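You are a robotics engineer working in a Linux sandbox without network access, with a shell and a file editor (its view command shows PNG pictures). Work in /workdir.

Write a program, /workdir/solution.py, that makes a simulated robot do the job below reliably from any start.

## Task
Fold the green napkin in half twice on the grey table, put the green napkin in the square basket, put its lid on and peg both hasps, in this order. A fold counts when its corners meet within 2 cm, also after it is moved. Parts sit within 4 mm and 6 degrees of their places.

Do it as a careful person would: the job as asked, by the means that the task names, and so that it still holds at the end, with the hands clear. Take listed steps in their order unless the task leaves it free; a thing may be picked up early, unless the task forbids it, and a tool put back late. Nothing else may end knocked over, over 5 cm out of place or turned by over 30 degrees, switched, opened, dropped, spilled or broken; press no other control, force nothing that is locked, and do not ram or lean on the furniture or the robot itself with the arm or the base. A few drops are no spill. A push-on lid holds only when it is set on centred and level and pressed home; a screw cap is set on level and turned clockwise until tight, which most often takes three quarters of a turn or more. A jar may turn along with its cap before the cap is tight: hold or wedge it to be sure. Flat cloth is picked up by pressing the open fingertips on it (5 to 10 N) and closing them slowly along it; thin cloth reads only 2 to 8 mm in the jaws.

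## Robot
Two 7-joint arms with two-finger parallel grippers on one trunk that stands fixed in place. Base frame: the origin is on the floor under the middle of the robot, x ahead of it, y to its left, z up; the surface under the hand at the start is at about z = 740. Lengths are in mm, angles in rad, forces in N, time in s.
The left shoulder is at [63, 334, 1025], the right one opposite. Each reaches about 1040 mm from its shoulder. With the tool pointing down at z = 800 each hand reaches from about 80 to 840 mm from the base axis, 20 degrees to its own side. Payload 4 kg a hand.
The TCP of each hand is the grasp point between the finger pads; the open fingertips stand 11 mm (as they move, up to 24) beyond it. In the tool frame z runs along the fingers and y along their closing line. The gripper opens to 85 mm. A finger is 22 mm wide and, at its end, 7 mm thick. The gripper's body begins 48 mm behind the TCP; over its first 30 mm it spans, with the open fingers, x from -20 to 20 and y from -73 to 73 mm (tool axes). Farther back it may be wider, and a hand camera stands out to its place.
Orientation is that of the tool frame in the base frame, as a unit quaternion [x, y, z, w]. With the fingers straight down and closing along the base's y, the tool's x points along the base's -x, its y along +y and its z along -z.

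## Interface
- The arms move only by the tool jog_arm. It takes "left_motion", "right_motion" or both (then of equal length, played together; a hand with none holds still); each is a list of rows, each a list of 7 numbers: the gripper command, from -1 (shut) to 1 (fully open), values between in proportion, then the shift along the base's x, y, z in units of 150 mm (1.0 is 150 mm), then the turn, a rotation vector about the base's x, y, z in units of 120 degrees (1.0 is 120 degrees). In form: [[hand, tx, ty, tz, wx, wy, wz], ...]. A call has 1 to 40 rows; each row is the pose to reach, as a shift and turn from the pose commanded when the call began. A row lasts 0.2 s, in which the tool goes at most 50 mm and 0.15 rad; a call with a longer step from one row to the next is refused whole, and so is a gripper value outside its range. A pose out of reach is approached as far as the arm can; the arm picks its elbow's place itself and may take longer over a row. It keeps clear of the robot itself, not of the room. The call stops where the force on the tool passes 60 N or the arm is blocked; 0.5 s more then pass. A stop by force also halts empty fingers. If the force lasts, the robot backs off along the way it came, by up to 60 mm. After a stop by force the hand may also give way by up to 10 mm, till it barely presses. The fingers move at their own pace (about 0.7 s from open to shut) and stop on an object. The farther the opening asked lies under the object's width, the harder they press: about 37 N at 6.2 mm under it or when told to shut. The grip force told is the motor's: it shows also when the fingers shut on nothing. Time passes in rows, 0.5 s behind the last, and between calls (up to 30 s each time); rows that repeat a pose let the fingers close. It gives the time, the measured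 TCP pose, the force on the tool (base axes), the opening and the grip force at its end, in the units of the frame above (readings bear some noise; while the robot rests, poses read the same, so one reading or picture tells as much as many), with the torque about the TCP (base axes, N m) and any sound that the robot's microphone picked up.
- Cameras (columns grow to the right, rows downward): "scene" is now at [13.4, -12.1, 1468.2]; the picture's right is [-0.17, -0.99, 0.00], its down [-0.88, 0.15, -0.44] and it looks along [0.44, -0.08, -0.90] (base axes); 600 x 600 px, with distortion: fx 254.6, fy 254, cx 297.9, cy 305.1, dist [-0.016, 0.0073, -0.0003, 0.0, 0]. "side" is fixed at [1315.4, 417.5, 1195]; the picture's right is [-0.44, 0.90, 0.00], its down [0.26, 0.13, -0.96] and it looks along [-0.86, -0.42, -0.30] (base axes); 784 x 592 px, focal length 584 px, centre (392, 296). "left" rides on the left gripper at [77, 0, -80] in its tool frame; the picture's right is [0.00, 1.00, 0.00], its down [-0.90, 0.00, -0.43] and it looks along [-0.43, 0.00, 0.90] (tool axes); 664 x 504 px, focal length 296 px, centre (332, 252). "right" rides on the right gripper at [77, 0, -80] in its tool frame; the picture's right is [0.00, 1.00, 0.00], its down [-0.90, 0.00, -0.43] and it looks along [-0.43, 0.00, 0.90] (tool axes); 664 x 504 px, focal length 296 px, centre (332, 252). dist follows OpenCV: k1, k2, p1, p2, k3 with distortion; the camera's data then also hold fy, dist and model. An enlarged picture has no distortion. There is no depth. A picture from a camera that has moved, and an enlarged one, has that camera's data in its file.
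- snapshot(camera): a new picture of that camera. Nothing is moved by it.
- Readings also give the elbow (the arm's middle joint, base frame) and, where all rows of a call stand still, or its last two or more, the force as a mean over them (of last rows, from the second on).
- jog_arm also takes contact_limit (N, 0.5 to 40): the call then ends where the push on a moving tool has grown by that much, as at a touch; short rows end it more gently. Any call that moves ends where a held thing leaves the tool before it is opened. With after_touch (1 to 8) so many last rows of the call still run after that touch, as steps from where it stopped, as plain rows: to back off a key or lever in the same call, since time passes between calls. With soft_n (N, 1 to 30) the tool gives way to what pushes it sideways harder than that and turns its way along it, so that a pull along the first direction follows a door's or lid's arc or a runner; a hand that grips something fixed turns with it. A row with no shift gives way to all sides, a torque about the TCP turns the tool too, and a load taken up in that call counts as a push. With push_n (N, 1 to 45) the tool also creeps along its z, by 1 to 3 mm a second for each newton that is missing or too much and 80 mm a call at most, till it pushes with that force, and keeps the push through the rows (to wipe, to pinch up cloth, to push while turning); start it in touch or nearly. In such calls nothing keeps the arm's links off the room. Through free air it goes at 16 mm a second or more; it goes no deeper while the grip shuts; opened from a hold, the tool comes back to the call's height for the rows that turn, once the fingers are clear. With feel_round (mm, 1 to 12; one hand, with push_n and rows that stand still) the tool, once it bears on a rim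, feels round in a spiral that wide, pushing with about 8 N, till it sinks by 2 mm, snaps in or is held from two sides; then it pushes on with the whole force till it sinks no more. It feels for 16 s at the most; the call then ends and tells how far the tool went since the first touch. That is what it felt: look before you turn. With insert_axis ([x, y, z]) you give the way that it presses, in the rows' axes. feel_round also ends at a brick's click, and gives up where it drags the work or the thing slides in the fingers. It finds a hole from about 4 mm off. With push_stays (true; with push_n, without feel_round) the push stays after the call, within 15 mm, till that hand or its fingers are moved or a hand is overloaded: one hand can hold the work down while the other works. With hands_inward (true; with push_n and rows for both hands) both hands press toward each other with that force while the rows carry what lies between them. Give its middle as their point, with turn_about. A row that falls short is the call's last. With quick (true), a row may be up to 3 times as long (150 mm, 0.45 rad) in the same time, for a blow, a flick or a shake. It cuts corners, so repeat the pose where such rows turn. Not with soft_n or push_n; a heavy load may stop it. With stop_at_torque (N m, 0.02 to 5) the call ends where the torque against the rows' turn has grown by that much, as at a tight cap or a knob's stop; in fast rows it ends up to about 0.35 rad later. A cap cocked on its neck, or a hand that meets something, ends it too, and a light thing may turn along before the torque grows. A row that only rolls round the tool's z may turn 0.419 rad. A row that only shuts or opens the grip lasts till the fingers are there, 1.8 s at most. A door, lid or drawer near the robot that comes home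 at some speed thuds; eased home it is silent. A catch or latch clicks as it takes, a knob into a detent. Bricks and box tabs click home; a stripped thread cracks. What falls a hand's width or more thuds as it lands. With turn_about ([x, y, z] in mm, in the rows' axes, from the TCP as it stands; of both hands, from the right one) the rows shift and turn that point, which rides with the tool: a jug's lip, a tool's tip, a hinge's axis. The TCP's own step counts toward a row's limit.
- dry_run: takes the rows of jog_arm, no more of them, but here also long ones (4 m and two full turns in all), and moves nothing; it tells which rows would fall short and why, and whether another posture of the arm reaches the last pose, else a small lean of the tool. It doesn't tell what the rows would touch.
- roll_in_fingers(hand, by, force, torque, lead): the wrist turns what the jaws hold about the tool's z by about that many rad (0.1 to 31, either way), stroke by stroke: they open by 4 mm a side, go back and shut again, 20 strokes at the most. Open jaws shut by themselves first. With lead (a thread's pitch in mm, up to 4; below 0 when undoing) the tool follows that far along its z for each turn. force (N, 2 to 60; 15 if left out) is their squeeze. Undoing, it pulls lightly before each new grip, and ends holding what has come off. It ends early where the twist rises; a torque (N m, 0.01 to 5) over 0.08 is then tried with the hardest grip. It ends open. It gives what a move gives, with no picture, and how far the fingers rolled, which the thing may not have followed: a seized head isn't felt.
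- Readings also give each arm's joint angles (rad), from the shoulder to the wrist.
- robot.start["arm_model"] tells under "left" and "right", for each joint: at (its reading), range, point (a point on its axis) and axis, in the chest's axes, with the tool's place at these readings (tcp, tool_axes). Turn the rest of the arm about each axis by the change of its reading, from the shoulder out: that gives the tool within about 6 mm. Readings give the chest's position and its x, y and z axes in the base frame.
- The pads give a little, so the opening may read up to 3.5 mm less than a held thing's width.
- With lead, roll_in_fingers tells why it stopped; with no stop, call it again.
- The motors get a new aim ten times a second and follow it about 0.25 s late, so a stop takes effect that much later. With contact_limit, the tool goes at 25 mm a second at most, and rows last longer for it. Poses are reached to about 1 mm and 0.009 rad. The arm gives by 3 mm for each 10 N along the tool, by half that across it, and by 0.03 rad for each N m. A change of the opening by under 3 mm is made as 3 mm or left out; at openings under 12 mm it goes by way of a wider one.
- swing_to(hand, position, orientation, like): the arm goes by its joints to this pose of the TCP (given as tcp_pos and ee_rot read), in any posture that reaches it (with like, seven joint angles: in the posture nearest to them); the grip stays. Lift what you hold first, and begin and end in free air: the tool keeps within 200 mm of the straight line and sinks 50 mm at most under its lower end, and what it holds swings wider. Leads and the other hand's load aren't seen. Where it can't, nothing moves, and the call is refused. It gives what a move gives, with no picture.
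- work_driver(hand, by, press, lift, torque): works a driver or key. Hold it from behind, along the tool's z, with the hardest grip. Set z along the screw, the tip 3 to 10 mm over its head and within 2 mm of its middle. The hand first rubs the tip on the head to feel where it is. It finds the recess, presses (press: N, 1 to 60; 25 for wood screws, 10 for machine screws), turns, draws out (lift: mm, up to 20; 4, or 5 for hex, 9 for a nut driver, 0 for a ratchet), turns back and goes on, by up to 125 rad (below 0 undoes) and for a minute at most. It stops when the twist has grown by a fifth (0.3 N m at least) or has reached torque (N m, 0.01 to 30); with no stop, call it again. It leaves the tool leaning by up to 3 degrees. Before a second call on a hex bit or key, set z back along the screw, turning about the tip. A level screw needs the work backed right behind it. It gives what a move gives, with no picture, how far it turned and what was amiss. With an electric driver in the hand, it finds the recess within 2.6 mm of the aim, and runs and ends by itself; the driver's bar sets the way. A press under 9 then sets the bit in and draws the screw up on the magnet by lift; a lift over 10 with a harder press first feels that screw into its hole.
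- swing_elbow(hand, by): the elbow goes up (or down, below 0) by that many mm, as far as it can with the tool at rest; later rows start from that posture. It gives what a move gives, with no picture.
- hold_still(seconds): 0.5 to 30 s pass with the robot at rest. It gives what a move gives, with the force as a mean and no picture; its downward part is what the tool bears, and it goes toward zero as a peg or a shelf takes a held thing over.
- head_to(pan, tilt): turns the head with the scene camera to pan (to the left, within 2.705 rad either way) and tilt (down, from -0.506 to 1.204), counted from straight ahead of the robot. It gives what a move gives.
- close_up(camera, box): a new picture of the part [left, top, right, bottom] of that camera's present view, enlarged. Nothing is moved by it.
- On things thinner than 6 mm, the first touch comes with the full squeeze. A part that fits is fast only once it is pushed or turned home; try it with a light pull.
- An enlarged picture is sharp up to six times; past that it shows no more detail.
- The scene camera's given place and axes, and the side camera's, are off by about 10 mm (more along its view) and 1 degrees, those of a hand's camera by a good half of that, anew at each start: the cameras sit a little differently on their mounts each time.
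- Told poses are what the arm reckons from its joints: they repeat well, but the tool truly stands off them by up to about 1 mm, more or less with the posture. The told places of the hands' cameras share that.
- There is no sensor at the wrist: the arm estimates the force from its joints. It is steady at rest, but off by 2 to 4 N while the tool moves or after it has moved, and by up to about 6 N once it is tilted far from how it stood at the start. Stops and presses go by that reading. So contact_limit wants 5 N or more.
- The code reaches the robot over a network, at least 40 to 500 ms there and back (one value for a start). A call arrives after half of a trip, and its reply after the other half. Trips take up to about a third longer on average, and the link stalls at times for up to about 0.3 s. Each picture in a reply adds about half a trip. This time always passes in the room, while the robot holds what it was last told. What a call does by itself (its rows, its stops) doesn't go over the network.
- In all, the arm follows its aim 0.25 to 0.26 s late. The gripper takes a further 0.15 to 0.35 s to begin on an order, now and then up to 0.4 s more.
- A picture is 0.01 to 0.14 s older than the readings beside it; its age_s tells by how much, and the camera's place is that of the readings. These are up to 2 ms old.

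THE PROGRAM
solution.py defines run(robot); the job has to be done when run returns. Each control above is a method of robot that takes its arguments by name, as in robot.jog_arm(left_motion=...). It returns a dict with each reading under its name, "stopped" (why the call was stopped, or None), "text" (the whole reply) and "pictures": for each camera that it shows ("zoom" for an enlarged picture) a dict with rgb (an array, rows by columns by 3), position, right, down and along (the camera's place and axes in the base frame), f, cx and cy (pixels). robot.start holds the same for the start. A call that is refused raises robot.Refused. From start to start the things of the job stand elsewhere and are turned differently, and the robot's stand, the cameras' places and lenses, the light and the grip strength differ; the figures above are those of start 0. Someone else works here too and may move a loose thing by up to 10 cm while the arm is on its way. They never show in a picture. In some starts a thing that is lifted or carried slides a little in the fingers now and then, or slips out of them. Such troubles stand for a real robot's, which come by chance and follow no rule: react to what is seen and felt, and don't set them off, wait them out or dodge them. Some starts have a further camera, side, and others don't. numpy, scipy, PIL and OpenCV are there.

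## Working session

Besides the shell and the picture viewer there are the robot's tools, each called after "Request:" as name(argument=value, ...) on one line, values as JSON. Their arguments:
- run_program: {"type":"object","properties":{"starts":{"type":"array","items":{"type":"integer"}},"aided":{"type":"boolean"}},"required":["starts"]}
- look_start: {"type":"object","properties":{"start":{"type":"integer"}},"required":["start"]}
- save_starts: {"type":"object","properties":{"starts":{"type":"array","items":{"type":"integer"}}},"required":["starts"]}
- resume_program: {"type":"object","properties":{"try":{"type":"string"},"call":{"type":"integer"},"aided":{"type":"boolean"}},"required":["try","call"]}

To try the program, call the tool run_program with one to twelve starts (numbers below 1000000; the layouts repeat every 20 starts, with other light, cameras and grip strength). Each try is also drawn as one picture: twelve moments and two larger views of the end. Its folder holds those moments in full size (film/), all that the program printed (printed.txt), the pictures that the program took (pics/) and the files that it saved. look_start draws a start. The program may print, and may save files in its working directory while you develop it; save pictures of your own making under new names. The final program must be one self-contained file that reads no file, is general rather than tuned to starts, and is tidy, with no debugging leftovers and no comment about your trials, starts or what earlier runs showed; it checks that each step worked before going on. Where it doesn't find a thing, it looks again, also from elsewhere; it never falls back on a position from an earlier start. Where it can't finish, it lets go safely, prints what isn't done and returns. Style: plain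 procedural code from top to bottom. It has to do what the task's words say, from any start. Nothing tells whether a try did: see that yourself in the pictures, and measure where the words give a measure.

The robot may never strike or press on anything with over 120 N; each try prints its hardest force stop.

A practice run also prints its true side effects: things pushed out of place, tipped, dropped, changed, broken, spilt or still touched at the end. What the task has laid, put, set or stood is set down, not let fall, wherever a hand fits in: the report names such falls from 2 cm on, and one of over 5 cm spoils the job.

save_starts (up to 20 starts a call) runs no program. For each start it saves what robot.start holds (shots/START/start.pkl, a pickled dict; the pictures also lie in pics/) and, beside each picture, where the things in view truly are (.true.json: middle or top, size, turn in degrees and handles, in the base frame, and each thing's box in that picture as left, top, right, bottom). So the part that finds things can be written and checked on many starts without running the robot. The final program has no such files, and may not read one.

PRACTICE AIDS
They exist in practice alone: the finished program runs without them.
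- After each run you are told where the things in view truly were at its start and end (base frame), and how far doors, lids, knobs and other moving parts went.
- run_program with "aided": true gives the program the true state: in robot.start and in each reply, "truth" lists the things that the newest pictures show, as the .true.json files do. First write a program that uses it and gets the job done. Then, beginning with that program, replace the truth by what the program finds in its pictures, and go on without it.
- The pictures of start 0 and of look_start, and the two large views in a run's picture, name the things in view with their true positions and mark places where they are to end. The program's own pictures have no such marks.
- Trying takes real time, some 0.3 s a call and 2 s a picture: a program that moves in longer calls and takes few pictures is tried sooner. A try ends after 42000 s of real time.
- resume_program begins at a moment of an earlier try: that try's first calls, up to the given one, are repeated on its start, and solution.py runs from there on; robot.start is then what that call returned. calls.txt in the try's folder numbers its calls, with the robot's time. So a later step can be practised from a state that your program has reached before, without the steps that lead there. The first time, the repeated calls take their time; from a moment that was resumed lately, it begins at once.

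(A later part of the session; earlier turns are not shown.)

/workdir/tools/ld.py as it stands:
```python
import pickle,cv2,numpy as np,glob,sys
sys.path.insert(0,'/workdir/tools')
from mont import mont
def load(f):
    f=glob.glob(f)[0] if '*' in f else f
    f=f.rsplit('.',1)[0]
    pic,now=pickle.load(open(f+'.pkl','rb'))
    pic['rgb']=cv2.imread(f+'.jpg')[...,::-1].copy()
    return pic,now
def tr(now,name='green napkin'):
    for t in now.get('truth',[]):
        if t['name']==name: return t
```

```bash
cd /workdir; ROWS=1 python3 tools/sv.py v/a.png 007 "top" 5 380 0 1 3 4; ROWS=1 python3 tools/sv.py v/b.png 007 "top" 5 380 6 8 9 10;  ROWS=1 python3 tools/sv.py v/c.png 007 "top" 5 380 12 13 16 19; cat runs/007_start12/log.txt | cut -c1-260 | head -120
```

```text
layout 12 {'lean': 0, 'close': 0, 'W': 85, 'off': 25}
    p01_left_cal [[523, 160, 741], [444, 95, 741], [570, -26, 741], [627, 196, 741]] 0.31 794.0
    p02_right_cal [[523, 160, 741], [444, 95, 741], [570, -26, 741], [627, 196, 741]] 0.31 794.0
    p03_left_cal [[523, 160, 741], [444, 95, 741], [570, -26, 741], [627, 196, 741]] 0.31 794.0
    p04_right_cal [[523, 160, 741], [444, 95, 741], [570, -26, 741], [627, 196, 741]] 0.31 794.0
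    p05_left_cal [[523, 160, 741], [444, 95, 741], [570, -26, 741], [627, 196, 741]] 0.31 794.0
    p06_right_cal [[523, 160, 741], [444, 95, 741], [570, -26, 741], [627, 196, 741]] 0.31 794.0
    p07_left_cal [[523, 160, 741], [444, 95, 741], [570, -26, 741], [627, 196, 741]] 0.31 794.0
    p08_right_cal [[523, 160, 741], [444, 95, 741], [570, -26, 741], [627, 196, 741]] 0.31 794.0
CAL left [-3.931e+00 -8.201e+00 -6.375e+00  5.000e-03  2.000e-03 -1.100e-02] 618 741
CAL right [-2.056e+00  3.873e+00 -9.926e+00  6.000e-03 -5.000e-03 -6.000e-03] 452 579
    p09_left_ [[523, 160, 741], [444, 95, 741], [570, -26, 741], [627, 196, 741]] 0.31 794.0
    p10_left_knob [[523, 160, 741], [444, 95, 741], [570, -26, 741], [627, 196, 741]] 0.31 794.0
lid down t=42.5 wall=212 l [530.2, 481.6, 781.9] F[-2, -2, 3] w0.0 g29 q3 -0.2 q7 0.5
    p11_left_ [[523, 160, 741], [444, 95, 741], [570, -26, 741], [627, 196, 741]] 0.31 794.0
    p12_left_knob [[523, 160, 741], [444, 95, 741], [570, -26, 741], [627, 196, 741]] 0.31 794.0
lid down t=56.9 wall=304 l [593.9, 482.2, 782.1] F[1, 2, 0] w25.9 g35 q3 -0.2 q7 0.5
    p13_left_ [[523, 160, 741], [444, 95, 741], [570, -26, 741], [627, 196, 741]] 0.31 794.0
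    p14_right_ [[523, 160, 741], [444, 95, 741], [570, -26, 741], [627, 196, 741]] 0.31 794.0
    p15_left_top [[523, 160, 741], [444, 95, 741], [570, -26, 741], [627, 196, 741]] 0.31 794.0
    p16_right_top [[523, 160, 741], [444, 95, 741], [570, -26, 741], [627, 196, 741]] 0.31 794.0
## survey 0 [[523, 160, 741], [444, 95, 741], [570, -26, 741], [627, 196, 741]] open 0.31 top 794.0 dist [102, 110, 175, 192, 209, 229]
spots {'left': (array([661.23574868, 180.39757522]), np.float64(0.5460000000000003)), 'right': (array([606.81396335,  19.94370102]), np.float64(-0.8880000000000003))}
PINCH t=75.8 wall=581 l [661.7, 178.3, 765.9] F[-1, -3, 8] w2.2 g15 q3 -0.1 q7 -0.9 | r [609.3, 23.6, 765.1] F[0, 2, 8] w3.0 g8 q3 -0.0 q7 -1.5
SHORT left [7.58 0.01] [661. 180. 811.] [0.178, 0.96, -0.138, 1.129, 0.117, 1.061, -0.859]
SHORT right [8.85 0.  ] [607.  20. 810.] [0.569, 1.026, -0.002, 0.979, 0.0, 1.129, -1.454]
lifted t=76.9 wall=624 l [657.6, 178.0, 804.7] F[-3, -6, 3] w2.2 g15 q3 -0.1 q7 -0.9 | r [604.6, 21.0, 801.6] F[1, 5, -1] w3.0 g8 q3 -0.0 q7 -1.5
up t=79.5 wall=712 l [704.1, 230.9, 1131.5] F[0, -6, 2] w2.2 g14 q3 0.0 q7 -1.1 | r [699.8, 66.2, 1129.9] F[3, 3, 1] w2.2 g8 q3 0.1 q7 -1.2
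stopped stopped in row 1 (right hand): the force on the tool changed by as much as was asked; the commanded pose now l
stretch t=81.4 wall=763 l [703.9, 241.6, 1131.7] F[2, -3, 4] w1.9 g14 q3 0.0 q7 -1.1 | r [699.9, 55.4, 1129.5] F[1, 0, 1] w2.2 g11 q3 0.1 q7 -1.2
    p17_scene_taut [[644, 240, 823], [658, 35, 812], [745, 45, 1088], [728, 221, 1065]] 0.14 1127.0
laid t=85.7 wall=881 l [325.2, 240.3, 783.5] F[-1, -3, 4] w1.9 g15 q3 -0.0 q7 -1.3 | r [325.3, 56.2, 783.5] F[1, 1, 0] w1.9 g36 q3 -0.0 q7 -1.6
    p18_left_top [[513, 263, 745], [506, 63, 741], [344, 17, 624], [317, 260, 620]] 0.44 768.0
    p19_right_top [[513, 263, 745], [506, 63, 741], [344, 17, 624], [317, 260, 620]] 0.44 768.0
## survey 1 [[513, 263, 745], [506, 63, 741], [344, 17, 624], [317, 260, 620]] open 0.44 top 768.0 dist [200, 205, 232, 245, 299, 322]
FLAT stray 63.6 [251. 229.] area 0.37 [[517.0, 244.0], [589.0, 4.0]]
spots {'left': (array([505.64505454, 212.10402162]), np.float64(0.3750000000000002)), 'right': (array([509.93941792,  41.65992881]), np.float64(-0.8880000000000003))}
PINCH t=102.3 wall=1190 l [506.7, 211.6, 765.8] F[0, 0, 8] w7.0 g31 q3 -0.1 q7 -0.8 | r [511.7, 44.3, 765.4] F[-1, -1, 8] w3.0 g4 q3 0.1 q7 -1.5
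SHORT right [6.82 0.01] [510.  42. 810.] [0.726, 0.876, 0.07, 1.304, -0.059, 0.965, -1.531]
lifted t=103.8 wall=1224 l [505.2, 211.7, 808.6] F[-1, -1, 2] w1.9 g14 q3 -0.1 q7 -0.7 | r [507.7, 39.6, 804.3] F[-1, -2, 0] w1.5 g36 q3 0.1 q7 -1.5
up t=107.2 wall=1288 l [701.0, 232.0, 1130.1] F[2, 0, 1] w1.9 g13 q3 -0.1 q7 -0.6 | r [701.0, 65.4, 1129.9] F[0, -1, 0] w1.5 g36 q3 0.3 q7 -1.5
stopped stopped in row 2 (left hand): the force on the tool changed by as much as was asked; the commanded pose now li
stretch t=110.2 wall=1327 l [700.3, 270.2, 1129.5] F[1, -4, 1] w1.9 g14 q3 -0.1 q7 -0.5 | r [700.8, 25.6, 1130.3] F[-1, 0, -1] w1.5 g36 q3 0.3 q7 -1.5
    p20_scene_taut [[743, 292, 1113], [724, 4, 1073], [745, -1, 828], [684, 301, 813]] 0.17 1140.0
laid t=115.3 wall=1403 l [324.9, 269.6, 782.3] F[0, 0, 3] w1.9 g14 q3 -0.1 q7 -0.7 | r [325.9, 28.4, 782.1] F[1, 0, -1] w1.5 g36 q3 0.1 q7 -1.8
    p21_left_top [[318, 310, 617], [321, 57, 736], [561, -31, 741], [558, 317, 741]] 0.67 757.0
    p22_right_top [[318, 310, 617], [321, 57, 736], [561, -31, 741], [558, 317, 741]] 0.67 757.0
## survey 2 [[318, 310, 617], [321, 57, 736], [561, -31, 741], [558, 317, 741]] open 0.67 top 757.0 dist [256, 270, 280, 348, 352, 437]
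FLAT stray 8.4 [344. 333.] area 0.61 [[557.0, 316.0], [567.0, -28.0]]
spots {'left': (array([520.59139229, 302.37449598]), np.float64(1.5720000000000005)), 'right': (array([523.22430352, -11.81212065]), np.float64(-1.7430000000000008))}
PINCH t=132.3 wall=1559 l [521.1, 302.6, 765.4] F[0, -1, 8] w1.9 g36 q3 0.1 q7 -1.5 | r [525.8, -10.8, 765.0] F[2, -3, 7] w1.9 g36 q3 0.3 q7 -2.1
lifted t=134.1 wall=1580 l [520.3, 302.5, 809.0] F[0, 1, 2] w1.9 g36 q3 0.1 q7 -1.5 | r [521.5, -13.7, 804.7] F[0, -2, 0] w1.9 g36 q3 0.3 q7 -2.1
up t=136.9 wall=1620 l [701.7, 302.7, 1130.7] F[1, 1, 2] w1.9 g36 q3 0.2 q7 -1.6 | r [700.8, -5.5, 1130.9] F[0, -3, 1] w1.9 g36 q3 0.5 q7 -2.2
stopped stopped in row 1 (left hand): the force on the tool changed by as much as was asked; the commanded pose now li
stretch t=138.8 wall=1647 l [701.5, 314.0, 1130.6] F[-1, -2, 3] w1.9 g36 q3 0.2 q7 -1.5 | r [700.9, -18.0, 1130.1] F[2, 0, 0] w1.9 g36 q3 0.5 q7 -2.2
    p23_scene_taut [[712, 323, 805], [700, -14, 807], [727, -32, 1100], [732, 327, 1103]] 0.09 1124.0
laid t=143.9 wall=1724 l [326.0, 312.0, 781.4] F[0, 0, 3] w1.9 g36 q3 0.1 q7 -1.5 | r [325.4, -15.3, 781.8] F[0, -1, 1] w1.9 g36 q3 0.3 q7 -2.3
    p24_left_top [[621, 328, 741], [604, -12, 741], [313, -27, 684], [311, 323, 683]] 0.86 755.0
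    p25_right_top [[621, 328, 741], [604, -12, 741], [313, -27, 684], [311, 323, 683]] 0.86 755.0
## survey 3 [[621, 328, 741], [604, -12, 741], [313, -27, 684], [311, 323, 683]] open 0.86 top 755.0 dist [297, 315, 340, 350, 449, 473]
FLAT stray 26.9 [351. 352.] area 0.80 [[621.0, 326.0], [625.0, -25.0]]
spots {'left': (array([584.64518013, 311.10478112]), np.float64(1.5720000000000005)), 'right': (array([586.6432936,   7.4048322]), np.float64(-0.8880000000000003))}
PINCH t=157.2 wall=1864 l [585.8, 310.4, 765.7] F[0, -1, 8] w1.9 g36 q3 0.1 q7 -1.5 | r [588.0, 9.3, 765.1] F[-1, -1, 8] w1.5 g36 q3 0.2 q7 -1.4
SHORT right [7.78 0.01] [587.   7. 810.] [0.639, 0.969, 0.159, 1.107, -0.155, 1.073, -1.358]
lifted t=158.2 wall=1882 l [583.5, 309.9, 808.0] F[-2, -2, 2] w1.9 g36 q3 0.2 q7 -1.5 | r [584.6, 7.1, 802.6] F[0, 2, 0] w1.5 g36 q3 0.2 q7 -1.4
up t=160.7 wall=1918 l [701.6, 299.1, 1130.4] F[-1, -4, 1] w1.9 g36 q3 0.2 q7 -1.5 | r [703.0, -2.5, 1131.6] F[1, 1, 0] w1.5 g35 q3 0.4 q7 -1.4
stopped stopped in row 1 (left hand): the force on the tool changed by as much as was asked; the commanded pose now li
stretch t=162.2 wall=1940 l [700.9, 300.8, 1130.5] F[-1, -4, 3] w1.9 g36 q3 0.2 q7 -1.5 | r [700.4, -2.8, 1129.6] F[1, 3, 0] w1.5 g36 q3 0.4 q7 -1.4
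    p26_scene_taut [[729, 311, 1111], [728, -26, 1122], [736, -23, 793], [701, 321, 807]] 0.11 1134.0
laid t=166.5 wall=2002 l [324.1, 298.6, 781.9] F[1, -3, 4] w1.9 g36 q3 0.1 q7 -1.5 | r [326.0, -2.6, 783.0] F[1, 1, -1] w1.5 g36 q3 0.1 q7 -1.7
    p27_left_top [[326, 300, 740], [355, -39, 745], [645, -18, 741], [613, 334, 741]] 0.9 757.0
    p28_right_top [[326, 300, 740], [355, -39, 745], [645, -18, 741], [613, 334, 741]] 0.9 757.0
## survey 4 [[326, 300, 740], [355, -39, 745], [645, -18, 741], [613, 334, 741]] open 0.9 top 757.0 dist [289, 291, 340, 353, 450, 454]
FLAT stray 4.4 [355. 352.] area 0.84 [[613.0, 334.0], [646.0, -19.0]]
spots {'left': (array([435.46357526, 302.32019617]), np.float64(1.6637991548394278)), 'right': (array([465.21538707, -16.65916432]), np.float64(4.805391808429221))}
PINCH t=181.4 wall=2133 l [436.1, 302.8, 765.6] F[-1, -2, 10] w2.2 g6 q3 0.2 q7 -1.5 | r [467.1, -16.1, 765.2] F[0, -2, 9] w2.2 g9 q3 0.3 q7 -1.9
SHORT right [6.69 0.01] [465. -17. 810.] [0.848, 0.756, 0.307, 1.611, -0.278, 0.819, -1.906]
lifted t=182.4 wall=2148 l [433.9, 302.3, 807.9] F[-2, 0, 1] w2.2 g6 q3 0.2 q7 -1.5 | r [463.1, -19.0, 804.3] F[-2, -2, 0] w2.2 g9 q3 0.3 q7 -1.9
hanging t=185.0 wall=2186 l [626.1, 308.9, 963.6] F[-2, 0, 3] w2.2 g7 q3 0.3 q7 -1.5 | r [625.8, -11.9, 965.4] F[0, -2, -1] w2.2 g10 q3 0.4 q7 -2.0
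    p29_scene_hang [[614, 319, 782], [606, -23, 792], [633, -30, 782], [620, 321, 780]] 0.1 958.0
    p30_side_hang [[611, 319, 783], [602, -24, 793], [628, -30, 782], [617, 321, 780]] 0.1 958.0
laid t=191.1 wall=2263 l [399.5, 308.9, 772.7] F[1, 1, 4] w2.2 g7 q3 0.2 q7 -1.4 | r [399.6, -12.2, 772.5] F[0, -2, -1] w2.2 g10 q3 0.3 q7 -2.0
    p31_left_laid [[551, 320, 741], [551, -29, 741], [558, -30, 744], [558, 324, 741]] 0.48 765.0
    p32_left_fold1 [[552, 317, 741], [543, -33, 742], [545, -35, 745], [558, 320, 741]] 0.52 749.0
    p33_right_fold1 [[552, 317, 741], [543, -33, 742], [545, -35, 745], [558, 320, 741]] 0.52 749.0
## FOLD1 [[552, 317, 741], [543, -33, 742], [545, -35, 745], [558, 320, 741]] open 0.52 top 749.0 dist [4, 7, 350, 352, 353, 355]
rect 464.6097106933594 146.06253051757812 (357.685791015625, 180.76617431640625) 88.03185272216797
turned t=206.4 wall=2332 l [554.3, 176.3, 900.0] F[1, -1, 4] w50.3 g0 q3 -0.0 q7 -0.3 | r [375.1, 116.3, 900.0] F[-1, -2, 1] w50.3 g0 q3 -0.7 q7 1.7
spots {'left': (array([538.94891737, 143.50792557]), np.float64(-0.03435065016233283)), 'right': (array([392.26932417, 148.54844767]), np.float64(3.1072420034274604))}
PINCH t=215.1 wall=2404 l [539.8, 143.1, 766.3] F[-1, -1, 9] w3.0 g7 q3 -0.0 q7 -0.4 | r [393.7, 150.0, 764.9] F[-2, -3, 10] w3.0 g30 q3 -0.6 q7 1.7
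SHORT right [6.26 0.  ] [392. 149. 810.] [0.654, 0.969, -0.623, 1.3, 0.585, 1.049, 1.747]
lifted t=216.9 wall=2432 l [537.7, 143.7, 806.7] F[0, 0, 2] w3.0 g7 q3 -0.1 q7 -0.4 | r [390.0, 146.6, 804.4] F[0, -1, 1] w3.0 g30 q3 -0.6 q7 1.7
hanging t=221.2 wall=2496 l [554.1, 263.3, 964.1] F[-3, 0, 3] w3.0 g7 q3 -0.8 q7 -0.5 | r [406.7, 263.4, 964.7] F[1, -2, 0] w3.0 g30 q3 -0.6 q7 2.0
    p34_scene_hang [[563, 261, 782], [561, 261, 779], [573, 238, 790], [572, 277, 791]] 0.07 958.0
    p35_side_hang [[563, 264, 782], [561, 263, 779], [573, 240, 790], [573, 286, 792]] 0.07 958.0
laid t=227.3 wall=2576 l [553.4, 37.6, 772.3] F[-1, 2, 4] w3.0 g7 q3 -0.6 q7 -1.0 | r [407.4, 38.5, 773.3] F[0, 0, 2] w3.0 g30 q3 -0.6 q7 1.8
    p36_left_laid [[573, 187, 741], [573, 186, 741], [585, 164, 741], [577, 189, 742]] 0.24 770.0
    p37_left_fold2 [[574, 179, 742], [575, 182, 741], [586, 161, 741], [581, 173, 742]] 0.26 760.0
    p38_right_fold2 [[574, 179, 742], [575, 182, 741], [586, 161, 741], [581, 173, 742]] 0.26 760.0
## FOLD2 [[574, 179, 742], [575, 182, 741], [586, 161, 741], [581, 173, 742]] open 0.26 top 760.0 dist [3, 9, 11, 13, 22, 24]
rect 486.6706237792969 98.8010025024414 (182.74778747558594, 182.71510314941406) 85.31410217285156
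PINCH t=254.4 wall=2768 r [515.7, 124.3, 766.3] F[0, -1, 10] w6.3 g5 q3 -0.0 q7 -0.9
SHORT right [11.75  0.02] [514. 122. 811.] [0.764, 1.007, -0.033, 1.025, 0.03, 1.114, -0.885]
lifted t=255.5 wall=2789 r [510.8, 118.0, 800.5] F[0, -2, -2] w5.9 g4 q3 -0.0 q7 -0.9
    p39_side_carry [[572, 147, 855], [570, 145, 855], [578, 129, 844], [575, 141, 871]] 0.1 915.0
    p40_right_carry [[572, 147, 855], [569, 145, 854], [578, 129, 844], [575, 141, 870]] 0.1 914.0
## CARRY [[572, 147, 855], [569, 145, 854], [578, 129, 844], [575, 141, 870]] open 0.1 top 914.0 dist [4, 16, 18, 21, 22, 29]
in basket t=262.1 wall=2883 r [645.3, -188.7, 777.7] F[0, 0, 0] w5.9 g4 q3 0.0 q7 -0.5
    p41_right_down [[708, -165, 749], [709, -166, 747], [714, -169, 746], [709, -177, 756]] 0.13 794.0
## DOWN [[708, -165, 749], [709, -166, 747], [714, -169, 746], [709, -177, 756]] open 0.13 top 794.0 dist [2, 6, 8, 14, 14, 14]
opened t=265.3 wall=2936 r [645.0, -189.0, 774.0] F[1, -2, -1] w84.7 g0 q3 0.0 q7 -0.5
    p42_right_end [[712, -147, 746], [712, -149, 746], [716, -158, 746], [717, -160, 750]] 0.16 789.0
## END [[712, -147, 746], [712, -149, 746], [716, -158, 746], [717, -160, 750]] open 0.16 top 789.0 dist [2, 5, 10, 12, 13, 14]
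```

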